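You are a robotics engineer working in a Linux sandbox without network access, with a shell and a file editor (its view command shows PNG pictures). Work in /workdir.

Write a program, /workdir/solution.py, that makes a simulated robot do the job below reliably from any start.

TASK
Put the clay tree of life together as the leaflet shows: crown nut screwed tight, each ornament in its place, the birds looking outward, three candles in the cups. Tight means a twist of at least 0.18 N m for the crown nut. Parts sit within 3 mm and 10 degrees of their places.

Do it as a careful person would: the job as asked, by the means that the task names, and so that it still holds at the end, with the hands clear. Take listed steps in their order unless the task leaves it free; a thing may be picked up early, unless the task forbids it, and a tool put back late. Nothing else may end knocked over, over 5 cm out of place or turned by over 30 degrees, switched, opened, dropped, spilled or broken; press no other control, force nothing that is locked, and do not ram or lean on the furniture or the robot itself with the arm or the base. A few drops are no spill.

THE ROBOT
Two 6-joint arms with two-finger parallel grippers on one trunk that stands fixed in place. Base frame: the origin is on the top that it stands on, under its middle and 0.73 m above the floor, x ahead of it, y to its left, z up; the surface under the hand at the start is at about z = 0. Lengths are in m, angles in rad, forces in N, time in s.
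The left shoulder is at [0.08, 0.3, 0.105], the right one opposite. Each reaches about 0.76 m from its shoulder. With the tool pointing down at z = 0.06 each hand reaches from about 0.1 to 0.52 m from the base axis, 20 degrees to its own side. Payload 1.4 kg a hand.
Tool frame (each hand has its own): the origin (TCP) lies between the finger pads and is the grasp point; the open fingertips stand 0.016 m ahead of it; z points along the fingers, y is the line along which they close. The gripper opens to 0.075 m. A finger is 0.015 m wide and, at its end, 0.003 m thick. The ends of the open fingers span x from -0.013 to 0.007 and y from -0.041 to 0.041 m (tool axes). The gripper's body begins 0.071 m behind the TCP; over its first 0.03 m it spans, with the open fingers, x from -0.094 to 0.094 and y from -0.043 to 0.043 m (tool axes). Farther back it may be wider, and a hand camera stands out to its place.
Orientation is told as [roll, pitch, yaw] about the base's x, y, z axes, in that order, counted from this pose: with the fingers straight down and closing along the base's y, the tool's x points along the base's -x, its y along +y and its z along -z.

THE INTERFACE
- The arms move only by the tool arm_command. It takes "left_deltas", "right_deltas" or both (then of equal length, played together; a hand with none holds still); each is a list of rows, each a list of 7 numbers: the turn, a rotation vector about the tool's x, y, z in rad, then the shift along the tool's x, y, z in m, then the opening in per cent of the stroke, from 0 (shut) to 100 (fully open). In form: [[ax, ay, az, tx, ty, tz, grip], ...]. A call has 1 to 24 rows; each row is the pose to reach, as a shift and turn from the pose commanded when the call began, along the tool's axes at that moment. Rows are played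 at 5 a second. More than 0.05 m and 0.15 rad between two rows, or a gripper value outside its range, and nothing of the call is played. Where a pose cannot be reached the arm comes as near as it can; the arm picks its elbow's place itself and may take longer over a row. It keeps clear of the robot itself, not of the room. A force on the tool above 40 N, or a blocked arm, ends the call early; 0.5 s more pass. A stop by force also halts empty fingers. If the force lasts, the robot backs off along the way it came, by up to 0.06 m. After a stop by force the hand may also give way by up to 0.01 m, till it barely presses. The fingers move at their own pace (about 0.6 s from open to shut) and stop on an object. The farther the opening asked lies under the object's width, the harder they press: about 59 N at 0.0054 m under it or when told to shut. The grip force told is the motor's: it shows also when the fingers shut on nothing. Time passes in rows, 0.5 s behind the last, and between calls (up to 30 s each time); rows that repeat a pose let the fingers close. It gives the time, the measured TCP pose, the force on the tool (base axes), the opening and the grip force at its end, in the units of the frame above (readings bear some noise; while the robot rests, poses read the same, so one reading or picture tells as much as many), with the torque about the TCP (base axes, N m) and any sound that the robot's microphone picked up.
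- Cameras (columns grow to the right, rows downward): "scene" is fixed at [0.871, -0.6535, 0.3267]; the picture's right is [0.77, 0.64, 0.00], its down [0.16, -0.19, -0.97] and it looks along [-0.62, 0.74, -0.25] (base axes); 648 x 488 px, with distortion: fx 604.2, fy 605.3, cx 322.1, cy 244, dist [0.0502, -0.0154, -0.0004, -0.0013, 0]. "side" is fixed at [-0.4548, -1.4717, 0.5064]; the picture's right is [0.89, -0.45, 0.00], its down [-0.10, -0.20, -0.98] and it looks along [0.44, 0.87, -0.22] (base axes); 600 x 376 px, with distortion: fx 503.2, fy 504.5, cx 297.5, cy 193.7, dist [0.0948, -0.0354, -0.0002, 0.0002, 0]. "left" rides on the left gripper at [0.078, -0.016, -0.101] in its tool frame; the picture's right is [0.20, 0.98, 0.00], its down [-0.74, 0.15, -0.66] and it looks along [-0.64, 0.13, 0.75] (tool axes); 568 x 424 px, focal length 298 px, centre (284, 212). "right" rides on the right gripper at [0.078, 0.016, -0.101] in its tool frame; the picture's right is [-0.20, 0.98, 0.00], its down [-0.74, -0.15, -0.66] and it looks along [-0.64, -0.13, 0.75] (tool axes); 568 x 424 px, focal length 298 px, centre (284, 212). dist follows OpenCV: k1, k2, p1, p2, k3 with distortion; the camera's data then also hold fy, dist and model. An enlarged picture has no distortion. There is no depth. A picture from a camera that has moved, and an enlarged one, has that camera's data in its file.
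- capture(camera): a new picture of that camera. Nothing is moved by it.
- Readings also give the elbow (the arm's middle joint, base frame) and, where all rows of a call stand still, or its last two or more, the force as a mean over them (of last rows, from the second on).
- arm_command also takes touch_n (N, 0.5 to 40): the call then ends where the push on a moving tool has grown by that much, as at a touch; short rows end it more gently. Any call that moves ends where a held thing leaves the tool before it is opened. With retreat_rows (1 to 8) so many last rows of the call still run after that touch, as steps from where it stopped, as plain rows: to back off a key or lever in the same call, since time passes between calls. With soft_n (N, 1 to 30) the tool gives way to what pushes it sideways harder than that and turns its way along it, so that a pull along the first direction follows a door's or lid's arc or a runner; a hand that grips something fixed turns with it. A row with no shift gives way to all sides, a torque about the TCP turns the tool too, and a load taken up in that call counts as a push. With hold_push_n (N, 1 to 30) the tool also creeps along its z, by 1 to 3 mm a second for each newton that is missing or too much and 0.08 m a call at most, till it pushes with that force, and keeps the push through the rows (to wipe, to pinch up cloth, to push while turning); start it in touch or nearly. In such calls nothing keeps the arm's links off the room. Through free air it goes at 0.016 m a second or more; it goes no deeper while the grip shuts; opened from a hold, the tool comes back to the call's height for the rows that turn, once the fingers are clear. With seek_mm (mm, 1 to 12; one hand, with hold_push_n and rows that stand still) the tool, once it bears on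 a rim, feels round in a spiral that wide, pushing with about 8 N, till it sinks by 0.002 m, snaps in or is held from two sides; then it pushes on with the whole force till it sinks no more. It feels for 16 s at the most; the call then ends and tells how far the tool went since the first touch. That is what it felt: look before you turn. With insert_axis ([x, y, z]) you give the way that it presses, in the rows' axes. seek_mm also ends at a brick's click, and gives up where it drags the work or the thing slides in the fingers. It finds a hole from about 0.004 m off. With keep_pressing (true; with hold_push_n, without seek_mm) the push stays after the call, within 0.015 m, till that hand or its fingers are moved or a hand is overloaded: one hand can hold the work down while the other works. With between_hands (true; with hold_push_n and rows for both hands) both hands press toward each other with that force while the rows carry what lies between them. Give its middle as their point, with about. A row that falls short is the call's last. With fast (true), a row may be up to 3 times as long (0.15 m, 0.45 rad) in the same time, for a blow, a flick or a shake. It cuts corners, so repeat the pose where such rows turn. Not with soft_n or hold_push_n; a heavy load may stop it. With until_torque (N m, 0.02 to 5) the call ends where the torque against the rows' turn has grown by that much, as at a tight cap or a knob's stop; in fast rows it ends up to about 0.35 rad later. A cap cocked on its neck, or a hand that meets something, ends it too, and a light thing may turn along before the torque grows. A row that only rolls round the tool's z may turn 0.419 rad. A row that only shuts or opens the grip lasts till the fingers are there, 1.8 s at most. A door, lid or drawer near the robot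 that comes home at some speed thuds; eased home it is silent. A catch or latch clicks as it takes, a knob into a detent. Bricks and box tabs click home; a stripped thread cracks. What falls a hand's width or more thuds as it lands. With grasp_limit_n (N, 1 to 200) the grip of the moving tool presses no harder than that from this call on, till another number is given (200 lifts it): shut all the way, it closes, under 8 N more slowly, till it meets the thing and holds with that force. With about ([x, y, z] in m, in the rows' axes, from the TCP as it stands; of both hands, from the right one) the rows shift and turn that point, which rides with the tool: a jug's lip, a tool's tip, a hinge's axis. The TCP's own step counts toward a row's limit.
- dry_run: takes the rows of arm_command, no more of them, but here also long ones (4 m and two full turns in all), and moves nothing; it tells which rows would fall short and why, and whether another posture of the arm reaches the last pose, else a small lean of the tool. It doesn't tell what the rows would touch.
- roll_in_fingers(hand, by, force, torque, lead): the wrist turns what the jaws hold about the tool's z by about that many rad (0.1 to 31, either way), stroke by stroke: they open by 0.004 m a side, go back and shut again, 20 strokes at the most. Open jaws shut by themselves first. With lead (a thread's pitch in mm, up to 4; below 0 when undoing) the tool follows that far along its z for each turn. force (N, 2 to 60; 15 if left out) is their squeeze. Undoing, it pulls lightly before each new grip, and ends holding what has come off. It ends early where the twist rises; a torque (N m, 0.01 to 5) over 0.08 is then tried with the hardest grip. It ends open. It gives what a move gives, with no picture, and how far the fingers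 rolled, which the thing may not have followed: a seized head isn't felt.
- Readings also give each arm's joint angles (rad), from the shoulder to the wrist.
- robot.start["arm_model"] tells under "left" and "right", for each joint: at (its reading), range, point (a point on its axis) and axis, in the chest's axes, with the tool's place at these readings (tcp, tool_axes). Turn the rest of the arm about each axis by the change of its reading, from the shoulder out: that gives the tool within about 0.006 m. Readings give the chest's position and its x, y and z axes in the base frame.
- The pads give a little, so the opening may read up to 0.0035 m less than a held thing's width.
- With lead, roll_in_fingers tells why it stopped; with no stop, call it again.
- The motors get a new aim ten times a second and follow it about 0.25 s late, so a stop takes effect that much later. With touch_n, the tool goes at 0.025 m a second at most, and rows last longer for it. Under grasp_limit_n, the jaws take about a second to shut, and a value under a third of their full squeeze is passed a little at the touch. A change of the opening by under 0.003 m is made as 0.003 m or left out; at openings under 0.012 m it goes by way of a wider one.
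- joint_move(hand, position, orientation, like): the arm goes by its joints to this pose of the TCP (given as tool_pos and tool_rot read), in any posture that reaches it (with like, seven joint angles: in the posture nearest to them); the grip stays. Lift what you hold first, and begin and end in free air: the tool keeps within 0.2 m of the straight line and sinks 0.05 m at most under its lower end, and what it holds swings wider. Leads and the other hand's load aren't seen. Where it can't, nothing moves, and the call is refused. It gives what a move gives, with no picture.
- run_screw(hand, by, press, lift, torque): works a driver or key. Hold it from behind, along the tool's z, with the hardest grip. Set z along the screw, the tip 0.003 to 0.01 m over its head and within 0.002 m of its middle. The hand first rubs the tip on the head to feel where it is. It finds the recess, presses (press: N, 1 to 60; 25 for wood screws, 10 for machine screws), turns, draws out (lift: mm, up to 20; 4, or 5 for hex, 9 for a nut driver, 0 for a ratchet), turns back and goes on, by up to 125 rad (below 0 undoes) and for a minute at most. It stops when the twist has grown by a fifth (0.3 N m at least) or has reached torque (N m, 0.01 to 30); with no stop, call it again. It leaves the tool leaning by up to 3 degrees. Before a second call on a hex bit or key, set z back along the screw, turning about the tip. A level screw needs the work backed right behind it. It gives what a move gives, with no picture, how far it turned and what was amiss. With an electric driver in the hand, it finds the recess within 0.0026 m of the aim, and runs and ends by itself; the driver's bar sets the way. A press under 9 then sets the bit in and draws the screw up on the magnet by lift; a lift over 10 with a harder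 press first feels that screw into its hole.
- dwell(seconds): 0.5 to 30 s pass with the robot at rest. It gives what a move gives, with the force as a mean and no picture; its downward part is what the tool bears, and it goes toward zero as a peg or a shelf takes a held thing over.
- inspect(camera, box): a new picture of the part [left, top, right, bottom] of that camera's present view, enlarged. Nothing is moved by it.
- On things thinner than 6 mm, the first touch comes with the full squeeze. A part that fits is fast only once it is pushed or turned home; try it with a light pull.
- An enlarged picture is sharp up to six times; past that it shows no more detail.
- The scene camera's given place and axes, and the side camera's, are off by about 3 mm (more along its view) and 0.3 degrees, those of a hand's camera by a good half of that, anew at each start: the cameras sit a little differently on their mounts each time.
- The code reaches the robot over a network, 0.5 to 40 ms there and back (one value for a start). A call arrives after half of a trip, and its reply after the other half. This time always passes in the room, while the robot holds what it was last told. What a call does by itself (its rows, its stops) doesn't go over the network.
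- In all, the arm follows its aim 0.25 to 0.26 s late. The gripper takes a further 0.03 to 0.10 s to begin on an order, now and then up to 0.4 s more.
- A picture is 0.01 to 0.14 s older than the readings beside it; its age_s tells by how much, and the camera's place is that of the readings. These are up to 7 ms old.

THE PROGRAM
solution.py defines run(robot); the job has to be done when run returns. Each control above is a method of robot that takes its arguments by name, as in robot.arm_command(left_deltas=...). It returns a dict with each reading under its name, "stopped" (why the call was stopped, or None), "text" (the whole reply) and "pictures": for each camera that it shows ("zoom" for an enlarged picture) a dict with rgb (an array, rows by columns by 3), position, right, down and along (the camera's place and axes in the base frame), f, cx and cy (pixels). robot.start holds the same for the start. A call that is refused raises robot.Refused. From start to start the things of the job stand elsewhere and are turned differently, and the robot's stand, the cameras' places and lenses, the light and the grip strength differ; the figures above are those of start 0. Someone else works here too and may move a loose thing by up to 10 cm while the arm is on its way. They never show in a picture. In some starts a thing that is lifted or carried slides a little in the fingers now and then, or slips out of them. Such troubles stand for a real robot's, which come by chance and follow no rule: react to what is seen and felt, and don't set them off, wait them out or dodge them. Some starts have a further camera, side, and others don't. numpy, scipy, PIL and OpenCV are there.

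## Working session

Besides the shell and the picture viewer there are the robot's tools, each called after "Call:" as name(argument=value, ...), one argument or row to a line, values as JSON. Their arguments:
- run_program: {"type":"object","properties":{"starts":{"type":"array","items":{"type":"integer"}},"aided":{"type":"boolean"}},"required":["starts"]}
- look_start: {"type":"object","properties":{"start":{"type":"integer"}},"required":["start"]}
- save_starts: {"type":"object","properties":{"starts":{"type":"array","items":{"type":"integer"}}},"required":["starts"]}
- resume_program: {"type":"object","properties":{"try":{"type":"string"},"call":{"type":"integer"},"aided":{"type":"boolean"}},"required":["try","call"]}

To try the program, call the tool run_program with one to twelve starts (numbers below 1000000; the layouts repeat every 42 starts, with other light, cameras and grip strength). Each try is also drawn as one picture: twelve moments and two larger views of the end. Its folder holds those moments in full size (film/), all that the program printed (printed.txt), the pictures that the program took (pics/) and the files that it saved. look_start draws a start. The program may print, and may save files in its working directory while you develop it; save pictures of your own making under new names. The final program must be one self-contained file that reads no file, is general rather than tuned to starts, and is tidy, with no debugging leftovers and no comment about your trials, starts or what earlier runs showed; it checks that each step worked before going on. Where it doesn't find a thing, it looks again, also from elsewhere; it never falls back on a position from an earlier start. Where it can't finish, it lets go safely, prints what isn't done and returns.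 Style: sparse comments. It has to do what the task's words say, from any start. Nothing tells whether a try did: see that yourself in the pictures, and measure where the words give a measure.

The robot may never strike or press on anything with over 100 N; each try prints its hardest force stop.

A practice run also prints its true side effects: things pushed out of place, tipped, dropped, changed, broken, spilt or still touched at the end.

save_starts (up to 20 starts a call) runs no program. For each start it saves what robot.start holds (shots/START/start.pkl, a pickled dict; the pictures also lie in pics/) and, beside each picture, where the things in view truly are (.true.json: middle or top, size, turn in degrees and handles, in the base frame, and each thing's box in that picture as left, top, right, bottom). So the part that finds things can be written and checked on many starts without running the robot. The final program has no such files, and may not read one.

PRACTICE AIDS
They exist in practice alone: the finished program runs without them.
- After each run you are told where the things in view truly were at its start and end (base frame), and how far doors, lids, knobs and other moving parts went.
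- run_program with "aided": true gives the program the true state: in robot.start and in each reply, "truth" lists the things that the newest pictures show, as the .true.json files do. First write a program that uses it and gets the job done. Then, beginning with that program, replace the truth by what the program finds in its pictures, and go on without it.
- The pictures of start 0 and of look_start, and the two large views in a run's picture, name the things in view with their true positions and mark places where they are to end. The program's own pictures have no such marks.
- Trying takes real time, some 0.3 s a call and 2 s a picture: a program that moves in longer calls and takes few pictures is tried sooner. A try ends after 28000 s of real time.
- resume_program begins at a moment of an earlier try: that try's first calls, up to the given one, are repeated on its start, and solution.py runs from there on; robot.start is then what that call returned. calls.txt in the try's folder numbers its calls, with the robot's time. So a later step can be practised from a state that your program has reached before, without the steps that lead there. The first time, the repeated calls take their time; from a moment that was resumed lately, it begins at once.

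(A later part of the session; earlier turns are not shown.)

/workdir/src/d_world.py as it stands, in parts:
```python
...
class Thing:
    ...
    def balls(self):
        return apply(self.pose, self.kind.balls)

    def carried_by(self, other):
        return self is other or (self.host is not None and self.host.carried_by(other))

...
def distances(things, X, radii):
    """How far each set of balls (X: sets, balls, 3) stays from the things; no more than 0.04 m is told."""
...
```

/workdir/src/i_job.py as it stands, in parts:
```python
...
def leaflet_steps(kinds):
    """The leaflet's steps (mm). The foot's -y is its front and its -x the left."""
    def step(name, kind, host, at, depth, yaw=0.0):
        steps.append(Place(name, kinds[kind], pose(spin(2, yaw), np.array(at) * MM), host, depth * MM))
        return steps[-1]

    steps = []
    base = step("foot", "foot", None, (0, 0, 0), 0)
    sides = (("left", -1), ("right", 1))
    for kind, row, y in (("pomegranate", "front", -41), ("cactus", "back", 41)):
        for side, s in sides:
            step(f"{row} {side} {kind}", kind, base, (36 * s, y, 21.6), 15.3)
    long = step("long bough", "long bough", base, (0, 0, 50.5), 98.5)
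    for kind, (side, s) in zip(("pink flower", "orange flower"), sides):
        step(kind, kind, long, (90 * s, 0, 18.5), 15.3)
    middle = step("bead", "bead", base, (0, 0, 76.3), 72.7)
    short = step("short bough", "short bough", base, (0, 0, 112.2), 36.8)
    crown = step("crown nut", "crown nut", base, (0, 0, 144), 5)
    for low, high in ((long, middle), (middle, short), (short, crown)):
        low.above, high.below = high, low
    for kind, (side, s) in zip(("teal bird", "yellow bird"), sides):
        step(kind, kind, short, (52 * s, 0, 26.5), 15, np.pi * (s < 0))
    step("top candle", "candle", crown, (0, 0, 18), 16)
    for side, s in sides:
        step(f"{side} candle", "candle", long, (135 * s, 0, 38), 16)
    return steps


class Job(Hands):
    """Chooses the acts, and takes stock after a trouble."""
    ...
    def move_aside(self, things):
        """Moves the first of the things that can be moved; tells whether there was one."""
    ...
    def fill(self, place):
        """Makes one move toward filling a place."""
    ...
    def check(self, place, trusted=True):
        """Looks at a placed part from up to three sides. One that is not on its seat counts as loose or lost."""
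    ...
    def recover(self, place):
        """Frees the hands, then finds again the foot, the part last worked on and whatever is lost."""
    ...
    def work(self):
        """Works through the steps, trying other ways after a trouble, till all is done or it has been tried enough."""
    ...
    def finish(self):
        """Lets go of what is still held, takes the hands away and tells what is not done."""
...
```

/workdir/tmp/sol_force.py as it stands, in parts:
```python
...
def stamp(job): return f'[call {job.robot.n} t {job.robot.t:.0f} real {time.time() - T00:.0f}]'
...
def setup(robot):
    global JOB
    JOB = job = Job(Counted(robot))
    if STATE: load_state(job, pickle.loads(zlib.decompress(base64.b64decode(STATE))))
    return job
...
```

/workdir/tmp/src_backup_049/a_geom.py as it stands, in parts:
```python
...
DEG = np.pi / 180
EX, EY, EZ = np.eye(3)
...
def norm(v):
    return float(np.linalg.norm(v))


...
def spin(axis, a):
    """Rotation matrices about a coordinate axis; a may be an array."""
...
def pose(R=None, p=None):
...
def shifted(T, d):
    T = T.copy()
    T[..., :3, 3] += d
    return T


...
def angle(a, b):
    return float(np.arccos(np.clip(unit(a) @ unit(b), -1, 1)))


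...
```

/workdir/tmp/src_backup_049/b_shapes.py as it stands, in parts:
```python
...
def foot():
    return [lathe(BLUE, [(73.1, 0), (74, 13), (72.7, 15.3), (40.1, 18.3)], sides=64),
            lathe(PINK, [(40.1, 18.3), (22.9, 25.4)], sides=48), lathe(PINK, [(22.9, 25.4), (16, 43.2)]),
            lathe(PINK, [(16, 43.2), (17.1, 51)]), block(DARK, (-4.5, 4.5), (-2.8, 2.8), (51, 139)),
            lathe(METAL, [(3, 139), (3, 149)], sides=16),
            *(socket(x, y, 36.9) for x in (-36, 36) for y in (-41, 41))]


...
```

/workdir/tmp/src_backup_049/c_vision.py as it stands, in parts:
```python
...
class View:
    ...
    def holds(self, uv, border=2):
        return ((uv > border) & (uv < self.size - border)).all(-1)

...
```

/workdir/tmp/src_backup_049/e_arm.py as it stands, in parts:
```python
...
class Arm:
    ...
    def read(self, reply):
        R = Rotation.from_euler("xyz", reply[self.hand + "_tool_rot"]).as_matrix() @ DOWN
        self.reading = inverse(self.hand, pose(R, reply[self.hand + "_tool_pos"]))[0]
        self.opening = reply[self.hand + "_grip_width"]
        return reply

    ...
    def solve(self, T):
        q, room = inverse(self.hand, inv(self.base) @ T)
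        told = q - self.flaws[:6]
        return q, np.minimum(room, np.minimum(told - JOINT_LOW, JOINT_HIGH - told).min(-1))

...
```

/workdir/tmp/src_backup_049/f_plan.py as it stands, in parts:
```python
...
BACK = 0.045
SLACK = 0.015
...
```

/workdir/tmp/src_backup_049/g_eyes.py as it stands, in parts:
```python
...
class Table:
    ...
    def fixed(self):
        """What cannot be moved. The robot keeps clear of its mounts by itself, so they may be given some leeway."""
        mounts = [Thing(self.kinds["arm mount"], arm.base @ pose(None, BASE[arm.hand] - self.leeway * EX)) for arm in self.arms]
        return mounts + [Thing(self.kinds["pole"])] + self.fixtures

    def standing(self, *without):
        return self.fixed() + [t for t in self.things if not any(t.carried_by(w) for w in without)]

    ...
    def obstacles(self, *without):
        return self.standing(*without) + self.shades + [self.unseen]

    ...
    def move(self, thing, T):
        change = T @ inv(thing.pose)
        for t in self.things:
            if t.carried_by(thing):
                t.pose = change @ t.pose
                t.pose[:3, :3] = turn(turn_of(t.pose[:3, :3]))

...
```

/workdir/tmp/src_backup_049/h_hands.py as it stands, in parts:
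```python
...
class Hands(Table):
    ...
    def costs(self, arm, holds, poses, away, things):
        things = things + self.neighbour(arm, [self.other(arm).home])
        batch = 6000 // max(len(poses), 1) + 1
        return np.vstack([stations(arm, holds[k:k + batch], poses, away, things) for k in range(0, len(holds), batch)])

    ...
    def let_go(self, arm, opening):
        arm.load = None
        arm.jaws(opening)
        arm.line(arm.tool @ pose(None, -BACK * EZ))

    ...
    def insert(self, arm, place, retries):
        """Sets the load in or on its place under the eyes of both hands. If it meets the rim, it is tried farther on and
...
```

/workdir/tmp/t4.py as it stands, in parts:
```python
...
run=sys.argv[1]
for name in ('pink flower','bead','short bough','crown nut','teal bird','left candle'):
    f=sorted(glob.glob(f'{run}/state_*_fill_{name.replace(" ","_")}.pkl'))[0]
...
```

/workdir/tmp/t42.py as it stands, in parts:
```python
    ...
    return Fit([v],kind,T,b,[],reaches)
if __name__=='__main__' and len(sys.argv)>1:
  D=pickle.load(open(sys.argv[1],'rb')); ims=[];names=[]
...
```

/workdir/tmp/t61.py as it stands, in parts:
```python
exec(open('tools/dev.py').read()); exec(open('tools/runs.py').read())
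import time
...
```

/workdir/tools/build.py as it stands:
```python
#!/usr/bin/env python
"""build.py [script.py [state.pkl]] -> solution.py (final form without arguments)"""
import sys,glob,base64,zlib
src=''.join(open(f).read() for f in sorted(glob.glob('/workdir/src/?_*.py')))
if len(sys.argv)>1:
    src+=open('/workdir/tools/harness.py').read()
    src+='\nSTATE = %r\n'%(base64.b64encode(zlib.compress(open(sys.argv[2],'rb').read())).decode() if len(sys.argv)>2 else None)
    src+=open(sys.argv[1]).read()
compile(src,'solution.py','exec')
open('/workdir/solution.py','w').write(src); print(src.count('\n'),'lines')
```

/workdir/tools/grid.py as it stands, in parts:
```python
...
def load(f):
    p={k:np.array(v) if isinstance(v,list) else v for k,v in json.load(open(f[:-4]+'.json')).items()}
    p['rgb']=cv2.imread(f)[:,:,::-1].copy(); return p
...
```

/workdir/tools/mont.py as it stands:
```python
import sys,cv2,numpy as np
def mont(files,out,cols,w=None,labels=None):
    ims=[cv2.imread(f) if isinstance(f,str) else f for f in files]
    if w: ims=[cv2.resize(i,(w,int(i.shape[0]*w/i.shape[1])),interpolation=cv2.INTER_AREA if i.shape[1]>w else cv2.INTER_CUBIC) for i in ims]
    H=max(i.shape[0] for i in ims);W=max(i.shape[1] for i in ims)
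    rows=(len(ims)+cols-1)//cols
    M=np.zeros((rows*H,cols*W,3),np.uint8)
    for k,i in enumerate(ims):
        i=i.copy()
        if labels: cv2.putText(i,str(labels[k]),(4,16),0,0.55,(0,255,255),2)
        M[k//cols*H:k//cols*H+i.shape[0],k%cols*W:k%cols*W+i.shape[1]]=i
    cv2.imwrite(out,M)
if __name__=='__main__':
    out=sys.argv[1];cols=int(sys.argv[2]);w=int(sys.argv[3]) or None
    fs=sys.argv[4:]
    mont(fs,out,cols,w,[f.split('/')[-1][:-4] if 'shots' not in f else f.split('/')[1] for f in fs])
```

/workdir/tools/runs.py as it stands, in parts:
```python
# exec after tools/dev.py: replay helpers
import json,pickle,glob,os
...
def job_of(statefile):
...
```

View /workdir/tmp/m1.png

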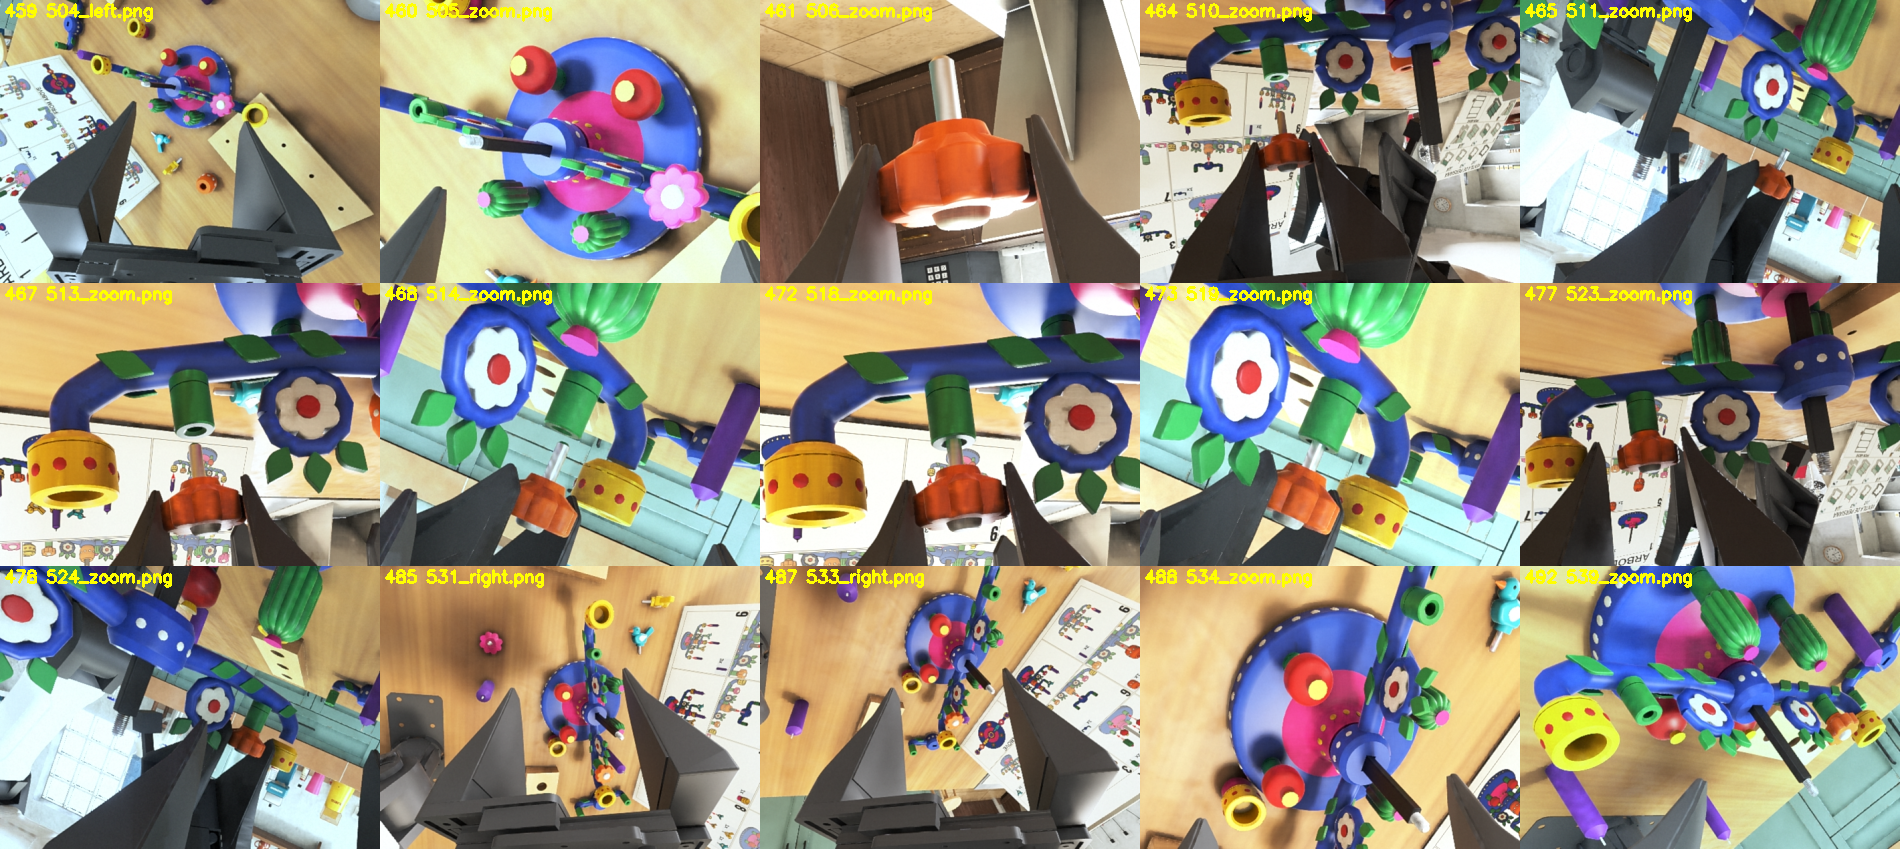

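```bash
cd /workdir; ls runs/050_start1379/*.pkl | tail -3; cat > tmp/t62.py <<'EOF'
exec(open('tools/dev.py').read()); exec(open('tools/runs.py').read())
import time
def tiltof(G): return round(angle(G[:3, 2], -EZ) / DEG)
def scene(name,xy,yaw,drop=()):
    job=job_of(glob.glob('runs/050_start1379/state_*end.pkl')[0]); job.fixtures=[t for t in job.fixtures if t.kind.name in('arm mount','pole')]
    job.move(job.foot,pose(spin(2,yaw*DEG),[xy[0],xy[1],0])); job.steps[0].seat=job.foot.pose
    for n in drop: job.things.remove(job.named[n].part); job.named[n].part=None
    p=job.named[name]; t=p.part; p.part=None; t.host=None; job.move(t,pose(None,[0.161,-0.114,0])); return job,p,t
def puts(job,p,t):
    ways,extra=p.ways(); later=job.obstacles(t)
    put=np.array([(job.costs(arm,p.kind.holds,ways,p.rise*EZ,later)+extra).min(1) for arm in job.arms])
    return [(round(float(r.min()),1),int(np.isfinite(r).sum()),tiltof(p.kind.holds[np.argmin(r)].grasp)) for r in put]
if __name__=='__main__':
  for xy,yaw in (((0.32,-0.189),-90),((0.32,0),-110),((0.26,0.03),-130)):
    print(xy,yaw)
    for name,drops in (('pink flower',[(),('left candle',),('teal bird',),('left candle','teal bird')]),('front left pomegranate',[()]),('back left cactus',[()]),('back right cactus',[()]),('teal bird',[(),('top candle',)])):
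        for drop in drops: print('  ',name,drop,puts(*scene(name,xy,yaw,drop)))
EOF
python tmp/t62.py; sed -n 1,135p src/g_eyes.py
```

```text
runs/050_start1379/state_0891_fill_right_candle.pkl
runs/050_start1379/state_0919_review_foot.pkl
runs/050_start1379/state_0932_end.pkl
(0.32, -0.189) -90
   pink flower () [(inf, 0, 60), (inf, 0, 60)]
   pink flower ('left candle',) [(1.5, 10, 40), (inf, 0, 60)]
   pink flower ('teal bird',) [(2.7, 2, 20), (2.1, 1, 20)]
   pink flower ('left candle', 'teal bird') [(0.5, 12, 30), (1.6, 7, 0)]
   front left pomegranate () [(0.6, 8, 60), (0.6, 10, 40)]
   back left cactus () [(2.7, 1, 50), (inf, 0, 60)]
   back right cactus () [(inf, 0, 60), (9.8, 1, 30)]
   teal bird () [(0.7, 65, 45), (1.3, 70, 62)]
   teal bird ('top candle',) [(0.7, 65, 45), (1.2, 70, 30)]
(0.32, 0) -110
   pink flower () [(inf, 0, 60), (inf, 0, 60)]
   pink flower ('left candle',) [(1.0, 17, 30), (inf, 0, 60)]
   pink flower ('teal bird',) [(2.7, 2, 20), (2.1, 1, 20)]
   pink flower ('left candle', 'teal bird') [(0.7, 20, 30), (2.1, 2, 20)]
   front left pomegranate () [(0.5, 9, 60), (0.7, 8, 40)]
   back left cactus () [(inf, 0, 60), (1.4, 4, 40)]
   back right cactus () [(inf, 0, 60), (0.7, 8, 40)]
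   teal bird () [(1.1, 76, 69), (1.3, 55, 62)]
   teal bird ('top candle',) [(1.1, 77, 69), (0.7, 64, 30)]
(0.26, 0.03) -130
   pink flower () [(inf, 0, 60), (inf, 0, 60)]
   pink flower ('left candle',) [(1.6, 7, 10), (inf, 0, 60)]
   pink flower ('teal bird',) [(2.8, 2, 20), (2.7, 1, 20)]
   pink flower ('left candle', 'teal bird') [(1.0, 16, 30), (2.7, 2, 20)]
   front left pomegranate () [(0.7, 7, 60), (2.1, 3, 40)]
   back left cactus () [(inf, 0, 60), (0.7, 8, 40)]
   back right cactus () [(inf, 0, 60), (0.6, 9, 40)]
   teal bird () [(1.2, 71, 62), (1.4, 44, 62)]
   teal bird ('top candle',) [(1.2, 71, 62), (0.6, 55, 30)]


# ---------------------------------------------------------------- moving about and looking

WIDE, NARROW = (12, 8, 5, 3, 2, 1), (6, 4, 2, 1, 0.6)
LOOKOUTS = [(0.22, 0.08), (0.42, 0.1), (0.32, 0.34), (0.2, 0.5), (0.42, 0.4), (0.15, 0.2)]


class Trouble(Exception):
    """A step did not go as planned; the weight tells how much of the patience it uses up."""
    weight = 1


class Lost(Trouble):
    """The whole table was searched in vain."""
    weight = 4


class NoWay(Trouble):
    """No safe move was found, and nothing has moved."""


class Table:
    """The arms and the things on the table, as far as they are known. Shades only keep the arms away."""

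    def __init__(self, robot):
        self.robot = robot
        self.rng = np.random.default_rng(1)
        self.kinds = make_kinds()
        self.kit = []
        self.arms = [Arm(robot, hand) for hand in HANDS]
        self.foot = Thing(self.kinds["foot"], pose(spin(2, -np.pi / 2), [0.3, 0, 0]))
        self.things, self.fixtures, self.shades, self.unseen = [self.foot], [], [], Thing(Unseen())
        self.glances, self.lost_at, self.yard, self.leeway = [], self.foot.centre, None, 0.0

    def other(self, arm):
        return self.arms[arm is self.arms[0]]

    def fixed(self):
        """What cannot be moved. The robot keeps clear of its mounts by itself, so they may be given some leeway."""
        mounts = [Thing(self.kinds["arm mount"], arm.base @ pose(None, BASE[arm.hand] - self.leeway * EX)) for arm in self.arms]
        return mounts + [Thing(self.kinds["pole"])] + self.fixtures

    def standing(self, *without):
        return self.fixed() + [t for t in self.things if not any(t.carried_by(w) for w in without)]

    def loose(self, *without):
        return [t for t in self.things if t.host is None and t is not self.foot and t not in without]

    def obstacles(self, *without):
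        return self.standing(*without) + self.shades + [self.unseen]

    def neighbour(self, arm, postures=None, margin=0.015):
        other = self.other(arm)
        return [Thing(Limb(other, [other.q] if postures is None else postures, margin))]

    @contextmanager
    def wary(self, floor):
        """Keeps the arms above what may stand anywhere."""
        before, self.unseen.kind.floor = self.unseen.kind.floor, floor
        try:
            yield
        finally:
            self.unseen.kind.floor = before

    def move(self, thing, T):
        change = T @ inv(thing.pose)
        for t in self.things:
            if t.carried_by(thing):
                t.pose = change @ t.pose
                t.pose[:3, :3] = turn(turn_of(t.pose[:3, :3]))

    def forget(self, thing):
        self.lost_at = thing.centre * [1, 1, 0]
        self.things = [t for t in self.things if t is self.foot or not t.carried_by(thing)]

    def follow_up(self, arm, whole):
        """After a move: the load has gone along, unless it has left the fingers."""
        if arm.load:
            thing = arm.load
            self.move(thing, arm.tool @ arm.held)
            if not whole:
                arm.jaws(0, rows=5)
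            if arm.opening < 0.001:
                arm.load = None
                self.forget(thing)
                raise Trouble(f"the {thing.kind.name} left the fingers")
        if not whole:
            arm.mishaps.append(arm.q)
            raise Trouble("the arm was stopped")

    def travel(self, arm, q, may_clear=True):
        """Moves an arm to a posture; the other arm goes home first if it is in the way and may be sent."""
        opening = arm.opening if arm.load else arm.grip
        if may_clear and distances(self.neighbour(arm, margin=0.05), *arm.balls(np.linspace(arm.q, q, 8), opening)).min() < 0.02:
            self.park(self.other(arm))
        path = find_path(arm, q, opening, self.standing(arm.load) + self.neighbour(arm), self.shades + [self.unseen], self.rng)
        if path is not None:
            arm.trail = np.vstack([arm.q, path])
            self.follow_up(arm, arm.follow(path, rest=2))
        elif may_clear:
            self.park(self.other(arm), False)
            self.travel(arm, q, False)
        else:
            raise NoWay("no free way for the arm")

    def park(self, arm, may_clear=True):
        if np.abs(arm.q - arm.home).max() > 0.1:
            try:
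                self.travel(arm, arm.home, False)
            except NoWay:
                if not may_clear:
                    raise
                self.park(self.other(arm), False)
                self.travel(arm, arm.home, False)
        if arm.adrift:
            arm.jump(arm.home)

    def visit(self, arm, q, opening=STROKE, may_clear=True):
        """Takes an empty hand to a posture and opens it as soon as there is room; tells whether there was a way."""
        if clearance(arm, arm.q[None], opening, self.standing())[0] > 0.005:
            arm.grip = opening
        try:
            if arm.adrift:
                self.park(arm, may_clear)
            self.travel(arm, q, may_clear)
        except NoWay:
            return False
        if arm.grip != opening:
            arm.jaws(opening)
        return True

    def viewpoints(self, arm, target, near, far, without=(), steep=(25, 90), beside=None, count=4000):
        """Postures in which the camera has the target in plain view, and the directions it looks along.
        The other arm is taken to be at home unless its postures are given."""
```

```bash
cd /workdir; python - <<'EOF'
import json,cv2,numpy as np,sys
sys.path.insert(0,'tools')
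from mont import mont
np.set_printoptions(precision=3,suppress=True)
d='runs/052_start2216/pics/'
J={n:json.load(open(d+f'{n}_zoom.json')) for n in (505,510,511,513,514,518,519,523,524,534)}
for n,j in J.items(): print(n,np.array(j['position']),np.array(j['along']),round(j['f']),round(j['cx']),round(j['cy']))
def warp(n,ref):
    j,r=J[n],J[ref]; K=lambda j:np.array([[j['f'],0,j['cx']],[0,j['f'],j['cy']],[0,0,1]]); R=lambda j:np.array([j['right'],j['down'],j['along']])
    im=cv2.imread(d+f'{n}_zoom.png'); return cv2.warpPerspective(im,K(r)@R(r)@R(j).T@np.linalg.inv(K(j)),im.shape[1::-1])
mont([warp(511,524),warp(519,524),warp(524,524)],'tmp/m1.png',3,600,['465','473','478'])
EOF
```

```text
505 [0.188 0.039 0.357] [ 0.382 -0.107 -0.918] 797 314 442
510 [ 0.205 -0.256  0.137] [0.832 0.555 0.001] 364 221 259
511 [0.365 0.043 0.119] [-0.045 -0.996  0.083] 452 431 322
513 [ 0.219 -0.246  0.142] [ 0.819  0.55  -0.163] 556 308 381
514 [0.365 0.043 0.119] [-0.045 -0.996  0.083] 817 274 475
518 [ 0.216 -0.246  0.135] [ 0.818  0.546 -0.18 ] 631 306 375
519 [0.365 0.043 0.119] [-0.045 -0.995  0.083] 899 272 523
523 [ 0.198 -0.266  0.155] [ 0.838  0.528 -0.136] 402 185 286
524 [0.365 0.043 0.119] [-0.046 -0.995  0.084] 452 431 322
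534 [ 0.156 -0.137  0.308] [ 0.531 -0.41  -0.742] 664 284 444
```

View /workdir/tmp/m1.png

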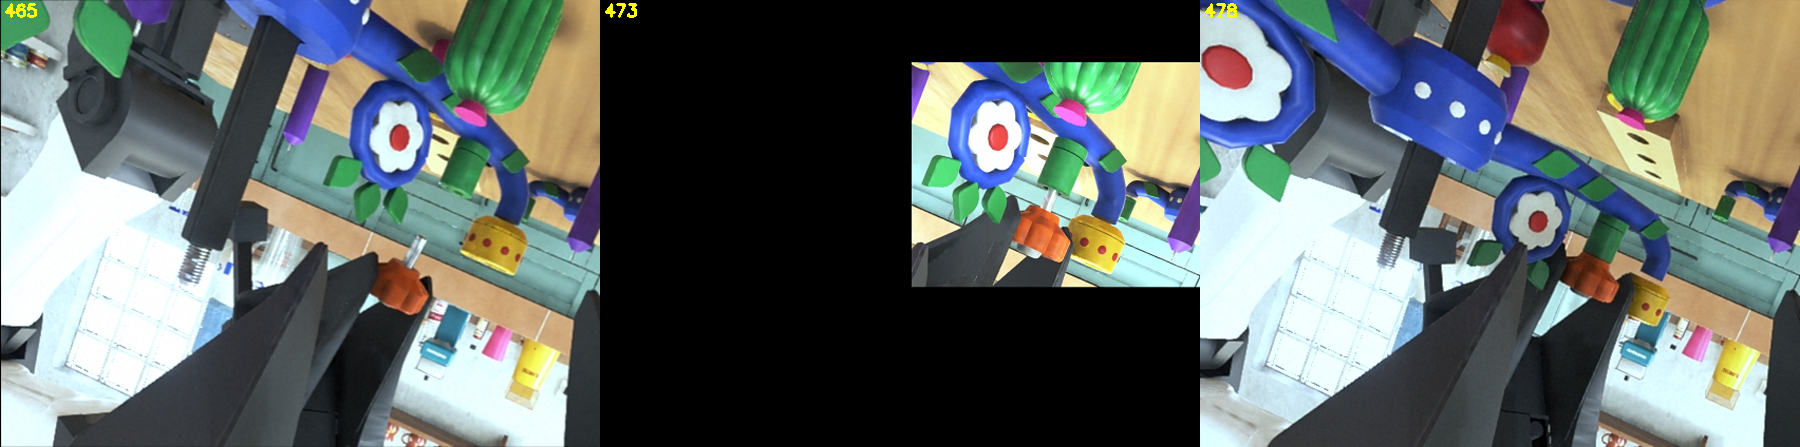

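```bash
cd /workdir; grep -n "def find_foot" -A32 src/g_eyes.py; grep -n "def jaws" -A16 src/e_arm.py; grep -n "def line" -A14 src/e_arm.py;  grep -n "def balls" -A12 src/e_arm.py
```

```text
200:    def find_foot(self):
201-        """Looks for the foot where it was, then along the table."""
202-        arms = sorted((arm for arm in self.arms if not arm.load), key=lambda arm: norm(BASE[arm.hand] - self.foot.centre))
203-        spots = [(arm, self.foot.centre * [1, 1, 0]) for arm in arms]
204-        spots += [(arm, np.array([x, y * arm.side, 0])) for x, y in LOOKOUTS for arm in arms]
205-        with self.wary(0.155):
206-            if not any(self.spot_foot(arm, self.glance(arm, spot)) for arm, spot in spots * 2):
207-                raise Trouble("the foot is not to be found")
208-
209-    def learn(self, arm, movable, count):
210-        """Learns the arm's flaws by looking at the foot from many sides; tells whether the sightings agree."""
211-        foot, visited, wanted = self.foot, [], len(arm.sightings) + count
212-        self.park(self.other(arm))
213-        for _ in range(2 * count + 1):
214-            Q = np.vstack([self.viewpoints(arm, foot.centre, 0.2, far, [foot], (20, 90))[0] for far in (0.3, 0.45, 0.7)])
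215-            if len(arm.sightings) == wanted or not len(Q):
216-                break
217-            distance = np.linalg.norm((arm.forward(Q) @ arm.lens)[:, :3, 3] - foot.centre, axis=1)
218-            tips = arm.forward(Q)[:, :3, 3]
219-            merit = -4 * distance - 0.15 * np.linalg.norm((Q - arm.q) * JOINT_EFFORT, axis=1)
220-            merit -= 1.0 * ((tips[:, 2] < 0.18) & (np.linalg.norm((tips - foot.centre)[:, :2], axis=1) < 0.16))
221-            if visited:
222-                merit += cdist(Q * [2, 1, 1, 1.3, 1.3, 0.6], np.array(visited) * [2, 1, 1, 1.3, 1.3, 0.6]).min(1)
223-            visited.append(Q[np.argmax(merit)])
224-            if self.visit(arm, visited[-1]):
225-                view = self.look(arm, foot.points, 0.01 if len(arm.sightings) > 1 else 0.05)
226-                fit = self.fit([view], foot, information(0.12, 0.04), (35, 25, 16, 10, 6, 4, 2, 1))
227-                if fit.score < 0.25:
228-                    return False
229-                if fit.score > 0.45:
230-                    arm.sightings.append([arm.reading, inv(view.pose) @ fit.pose, fit.weights, None])
231-                    stand, worst = calibrate(arm, foot, movable)
232-                    if worst > 6:
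177:    def jaws(self, opening, squeeze=None, rows=1):
178-        self.grip = min(opening, STROKE)
179-        self.send([self.aim] * rows, **({} if squeeze is None else {"grasp_limit_n": squeeze}))
180-
181-
182-def calibrate(arm, foot, movable):
183-    """Finds the arm's flaws from its sightings (joint readings, the foot's pose in the camera's frame, weights, and where
184-    the foot stood, None if where it is now). Returns the foot's pose, which may shift only if it is movable, and the
185-    worst of the sightings' misses, in standard deviations."""
186-    readings, seen, weights, stood = zip(*arm.sightings)
187-    readings, middle = np.array(readings), pose(None, foot.kind.centre)
188-    torques, seen = gravity_torques(arm.hand, readings), np.array(seen) @ middle
189-    whitening = np.swapaxes(np.linalg.cholesky(inv(inv(weights) + inv(information(2.5e-3, 6e-4)))), 1, 2)
190-    spread = np.r_[FLAW_SPREAD, np.array([0.3, 0.05, 0.05]) * (1 if movable else 1e-4)]
191-
192-    def placed(x):
193-        return nudged(foot.pose, np.r_[0, 0, x[24:], 0])
160:    def line(self, T, pace=0.5, about=None, **options):
161-        """Goes straight to a tool pose; about is a point of the tool that is to move straight."""
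162-        start, about = self.tool, np.zeros(3) if about is None else about
163-        x = np.r_[gap(start, T)[:3], apply(T, about) - apply(start, about)]
164-        count = int(max(norm(x[:3]) / 0.05, norm(x[3:]) / 0.008)) + 1
165-        poses = np.array([nudged(start, x * k / count, apply(start, about)) for k in range(1, count + 1)])
166-        return self.follow(np.clip(self.solve(poses)[0], JOINT_LOW, JOINT_HIGH), pace, **options)
167-
168-    def settle(self, T, tolerance, about=None, tries=3, **options):
169-        about = np.zeros(3) if about is None else about
170-        for _ in range(tries):
171-            if norm(apply(T, about) - apply(self.tool, about)) < tolerance and norm(gap(self.tool, T)[:3]) < 0.03:
172-                break
173-            if not self.line(T, 0.4, about, **options):
174-                return False
71:    def balls(self, q, opening):
72-        """Middles and radii of the balls that fill links and hand, with a margin for all but the fingers."""
73-        T, points, axes = chain(self.hand, q)
74-        hand = hand_balls(self.hand, opening)
75-        X = np.concatenate([link_balls(points, axes), apply(T, hand[:, :3])], -2)
76-        return apply(self.base, X), np.r_[LINK_RADII + 0.008, hand[:, 3] + np.clip(hand[:, 3] - 0.005, 0, 0.005)]
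77-
78-    def fingers(self, tool=None):
79-        tool = self.tool if tool is None else tool
80-        return [(shape, tool @ pose(None, [0, side * self.opening / 2, 0])) for side, shape in HAND.items()]
81-
82-    def look(self, around=None, margin=0.0):
83-        """A picture, enlarged on the given points if there are any."""
```

```bash
cd /workdir; cp -r src tmp/src_backup_052; cat > tmp/e51.py <<'EOF'
import sys; sys.path.insert(0,'tools'); from ed import sub
sub('h','''        self.let_go(arm, arm.opening + SLACK)
        thing.host, place.part = place.on.part, thing
''','''        self.let_go(arm, self.release_opening(arm))
        thing.host, place.part = place.on.part, thing
''')
sub('h','''    def descend(self, arms, place, way):
''','''    def release_opening(self, arm):
        """The opening at which the fingers, backing off, keep farthest both from the load and from the tree."""
        def room(slack):
            return min(distances(tree, *arm.balls(Q, arm.opening + slack)).min(), (slack - 0.002) / 2)

        tree = [t for t in self.standing(arm.load) if t.carried_by(self.foot)]
        Q = arm.solve(np.array([arm.tool @ pose(None, -back * EZ) for back in np.linspace(0, BACK, 7)]))[0]
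        return arm.opening + max((SLACK, 0.012, 0.009), key=room)

    def descend(self, arms, place, way):
''')
sub('i','''    def carry(self, leg):
''','''    def carry(self, leg):
        for place in self.steps[1:]:
            if place.part is leg.thing:
                place.part = leg.thing.host = None
''')
sub('i','''        near = sorted(others, key=lambda t: min(norm(t.centre - u.centre) for u in parts + [ghost]) - t.kind.radius)
''','''        later = [p.part for p in self.steps[self.steps.index(place):] if p.part and not p.above and not p.below]
        near = sorted(others + later, key=lambda t: min(norm(t.centre - u.centre) for u in parts + [ghost]) - t.kind.radius)
''')
sub('i','''    def review(self, _):
        """Looks the finished tree over with both hands, and more closely at what stays in doubt."""
        doubtful, middle = self.steps[1:], self.foot.centre + 0.03 * EZ
''','''    def look_over(self):
        """Looks at the placed parts with both hands, and more closely at what stays in doubt."""
        doubtful, middle = [p for p in self.steps[1:] if p.part], self.foot.centre + 0.03 * EZ
''')
sub('i','''np.vstack([p.part.points for p in self.steps]), 0.01)''','''np.vstack([p.part.points for p in self.steps if p.part]), 0.01)''')
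sub('i','''                self.check(place)
        self.reviewed =''','''                self.check(place)

    def review(self, _):
        self.look_over()
        self.reviewed =''')
sub('i','''        """Frees the hands, then finds again the foot, the part last worked on and whatever is lost."""
''','''        """Frees the hands, then finds again the foot, the part last worked on (all, if the tree has shifted) and whatever is lost."""
        before = self.foot.centre
''')
sub('i','''            self.check(place)
        if self.surveyed:
''','''            self.check(place)
        if any(p.part for p in self.steps[1:]) and norm(self.foot.centre - before) > 0.01:
            self.look_over()
        if self.surveyed:
''')
EOF
python tmp/e51.py; cat > tmp/t63.py <<'EOF'
exec(open('tmp/t62.py').read().split("if __name__")[0])
def carry(job,leg): print('   carry', leg.thing.kind.name, leg.thing.centre * 1e3, 'tilt', round(angle(leg.thing.pose[:3, 2], EZ) / DEG), leg.arm.hand, 'cost', round(leg.cost, 2), 'w', leg.width * 1e3, 'in part', tiltof(leg.grasp), '->', leg.end.name, leg.end.pose[:3, 3] * 1e3, 'tilt', round(angle(leg.end.pose[:3,2],EZ)/DEG),flush=True)
Job.carry=carry
for name,xy,yaw in (('pink flower',(0.32,-0.189),-90),('orange flower',(0.3,0),-115),('back right cactus',(0.32,-0.189),-90)):
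    job,p,t=scene(name,xy,yaw); t0=time.time()
    try: job.fill(p)
    except Trouble as e: print('trouble',e)
    print(name,round(time.time()-t0))
EOF
python tmp/t63.py; cat tmp/s_rec.py
```

```text
   carry candle [321.89 -54.01 122.5 ] tilt 0 right cost 11.42 w 18.000000000000004 in part 20 -> free spot [226.72  61.7    0.  ] tilt 0
pink flower 16
   carry candle [ 241.24 -121.54  122.5 ] tilt 0 right cost 2.44 w 18.000000000000004 in part 20 -> free spot [ 364.85 -170.92    0.  ] tilt 0
orange flower 7
   carry yellow bird [ 319.79 -240.77  162.4 ] tilt 0 right cost 8.96 w 8.6 in part 90 -> free spot [202.84   4.95   7.2 ] tilt 90
back right cactus 11

def run(robot):
    job = setup(robot)
    place = job.named['front right pomegranate']
    shaken = True
    for _ in range(8):
        try:
            if shaken: job.recover(place); shaken = False
            if place.part: break
            job.fill(place)
        except Trouble as t: print(t); shaken = True
    print('part', place.part is not None)
```

```bash
cd /workdir; cat > tmp/s_off.py <<'EOF'

def run(robot):
    job = setup(robot); N = job.named
    try:
        job.move_aside([N['left candle'].part]); job.move_aside([N['pink flower'].part])
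        job.fill(N['left candle'])
        job.move_aside([N['yellow bird'].part])
    except Trouble as t:
        print('prep', t); job.recover(N['left candle'])
    print('prepared', [p.name for p in job.steps if not p.part])
    job.move(job.foot, shifted(job.foot.pose, [0.012, 0.008, 0])); job.recover(N['pink flower'])
    print('recovered', [p.name for p in job.steps if not p.part])
    try: job.work()
    finally: job.finish(); print(stamp(job))
EOF
python tools/build.py tmp/s_off.py runs/050_start1379/state_0919_review_foot.pkl; tail -16 runs/050_start1379/calls.txt | tr '\n' ';'; grep -n "^REVIEW" runs/050_start1379/log.txt
```

```text
2715 lines
917 1323.2 s arm_command;918 1323.2 s inspect;919 1323.3 s inspect;920 1327.5 s arm_command;921 1330.5 s arm_command;922 1330.5 s inspect;923 1335.4 s arm_command;924 1339.0 s arm_command;925 1339.0 s inspect;926 1342.8 s arm_command;927 1348.2 s arm_command;928 1348.2 s inspect;929 1353.8 s arm_command;930 1357.2 s arm_command;931 1357.2 s inspect;932 1360.9 s arm_command;805:REVIEW foot [call 919 t 1323 real 2057]
```

Call:
resume_program(
  try="050_start1379",
  call=919,
)

```text
start 1379: the program ran to its end; ended at 1716 s after 267 calls; force stops 0; side effects: none; picture: runs/053_start1379/film.png
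truly, at the start (base frame, m): tree foot middle [0.307, 0.025, 0.075], turned -89.0 degrees; long bough middle [0.475, 0.262, 0.031], turned -95.0 degrees; trunk bead middle [0.459, -0.274, 0.018], turned -9.0 degrees; short bough middle [0.439, -0.109, 0.021], turned -166.0 degrees; clay cactus middle [0.135, 0.194, 0.026], turned -169.0 degrees; clay pomegranate middle [0.268, 0.424, 0.02], turned -46.0 degrees; clay flower middle [0.465, -0.015, 0.016], turned -59.0 degrees; clay bird middle [0.34, 0.454, 0.007], turned -121.0 degrees; clay bird middle [0.153, 0.317, 0.007], turned -143.0 degrees; clay flower middle [0.38, 0.209, 0.016], turned -171.0 degrees; clay cactus middle [0.4, 0.344, 0.026], turned 34.0 degrees; clay pomegranate middle [0.172, 0.336, 0.02], turned -19.0 degrees; purple candle middle [0.553, -0.252, 0.034], turned 141.0 degrees; purple candle middle [0.185, 0.048, 0.034], turned -27.0 degrees; purple candle middle [0.174, -0.383, 0.034], turned 48.0 degrees; crown nut middle [0.2, -0.13, 0.017], turned -4.0 degrees
truly, at the end (base frame, m): tree foot middle [0.317, 0.013, 0.075], turned -116.0 degrees; long bough middle [0.317, 0.013, 0.081], turned 62.0 degrees; trunk bead middle [0.316, 0.014, 0.094], turned 22.0 degrees; short bough middle [0.317, 0.013, 0.133], turned 63.0 degrees; clay cactus middle [0.37, 0.027, 0.047], turned 169.0 degrees; clay pomegranate middle [0.264, -0.001, 0.041], turned 80.0 degrees; clay flower middle [0.276, -0.066, 0.085], turned -86.0 degrees; clay bird middle [0.339, 0.056, 0.163], turned 64.0 degrees; clay bird middle [0.295, -0.03, 0.163], turned -117.0 degrees; clay flower middle [0.359, 0.093, 0.085], turned 92.0 degrees; clay cactus middle [0.338, -0.037, 0.047], turned 4.0 degrees; clay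 pomegranate middle [0.296, 0.064, 0.041], turned 71.0 degrees; purple candle middle [0.38, 0.133, 0.122], turned 146.0 degrees; purple candle middle [0.316, 0.013, 0.19], turned -50.0 degrees; purple candle middle [0.254, -0.106, 0.122], turned 78.0 degrees; crown nut middle [0.317, 0.013, 0.155], turned -51.0 degrees
prepared ['pink flower', 'yellow bird']
recovered ['pink flower', 'yellow bird']
The tree of life is put together.
[call 1186 t 1716 real 2289]
```

```bash
cd /workdir; grep -n "carry\|!!\|^[A-Z]\| check\| sits" runs/053_start1379/log.txt | cut -c1-175 | awk '!/ sits/ || NR%4==0' | head -40
```

```text
1:  carry candle [375.4 144.9 122.5] tilt 0 left cost 11.47 w 18.000000000000004 in part 20 on table 20 -> free spot [156.8  34.6   0. ] [call 921 t 0 real 1788]
13:   !! STOP 936 stopped in row 5 (left hand): the force on the tool changed by as much as was asked; the commanded pose now lies on the row's line, as far along as the tool 
15:  carry pink flower [355.6 104.5  86.7] tilt 0 left cost 6.98 w 29.500000000000004 in part 30 on table 30 -> free spot [449.9 239.6   1.7] [call 939 t 1360 real 1830]
31:FILL left candle [call 966 t 1398 real 1874]
32:  carry candle [157.1  35.7  34. ] tilt 0 left cost 0.68 w 18.000000000000004 in part 20 on table 20 -> left candle [375.4 144.9  88.5] [call 966 t 1398 real 1874]
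61:  carry yellow bird [294.3 -21.4 162.4] tilt 0 left cost 8.87 w 8.6 in part 83 on table 83 -> free spot [111.3  73.2   7.2] [call 992 t 1426 real 1919]
77:RECOVER pink flower [call 1021 t 1466 real 1968]
88:       sits cactus 1 0.0 deg [0. 0. 0.] mm [0. 0. 0.] d44 c1030
96:       sits short bough 1 0.67 deg [-0.2  0.1 -1.6] mm [ 0.3 -0.5  1. ] d48 c1030
104:       sits candle 1 0.71 deg [ 0.4 -0.2 -0. ] mm [0.1 0.3 0.1] d52 c1030
111:    check [call 1033 t 1494 real 1997]
115:    check [call 1036 t 1502 real 2005]
119:FILL pink flower [call 1039 t 1511 real 2012]
120:  carry candle [375.7 143.9 122.5] tilt 0 left cost 11.67 w 18.000000000000004 in part 20 on table 20 -> free spot [181.1 171.2   0. ] [call 1039 t 1511 real 2026]
133:FILL pink flower [call 1058 t 1548 real 2062]
134:  carry pink flower [434.3 236.9  10.8] tilt 59 left cost 2.75 w 29.500000000000004 in part 30 on table 29 -> pink flower [355.3 103.8  69. ] [call 1058 t 1548 real 2062]
162:       sits pink flower 2 0.76 deg [-0.9  1.7  0. ] mm [-0.2  0.4 -0.2] d77 c1086
163:FILL yellow bird [call 1086 t 1579 real 2110]
164:  carry yellow bird [128.   62.5   7.2] tilt 90 right cost 3.21 w 8.6 in part 83 on table 10 -> yellow bird [292.8 -23.1 138.7] [call 1086 t 1579 real 2111]
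197:STRAIGHTEN yellow bird [call 1120 t 1618 real 2171]
207:STRAIGHTEN yellow bird [call 1134 t 1639 real 2199]
217:FILL left candle [call 1146 t 1657 real 2228]
218:  carry candle [178.4 173.   34. ] tilt 0 left cost 0.82 w 18.000000000000004 in part 20 on table 20 -> left candle [375.4 143.   88.5] [call 1146 t 1657 real 2228]
247:REVIEW foot [call 1175 t 1689 real 2266]
249:       sits pomegranate 1 0.79 deg [ 1.4  0.8 -0. ] mm [ 0.1  0.4 -0. ] d115 c1178
257:       sits long bough 1 0.73 deg [-0.2  0.  -0. ] mm [ 0.3 -0.   0.7] d119 c1178
265:       sits short bough 1 0.68 deg [-0.6 -0.5 -0.3] mm [ 0.5 -0.5  1. ] d123 c1178
273:       sits candle 1 0.79 deg [-0.2 -0.3  0. ] mm [-0.1 -0.1 -0.3] d127 c1178
281:       sits cactus 1 0.12 deg [-0.1  0.  -0. ] mm [ 0.   0.1 -0. ] d131 c1181
284:    check [call 1181 t 1704 real 2280]
288:    check [call 1183 t 1709 real 2284]
```

```bash
cd /workdir; python tools/build.py tmp/empty.py
```

```text
2701 lines
```

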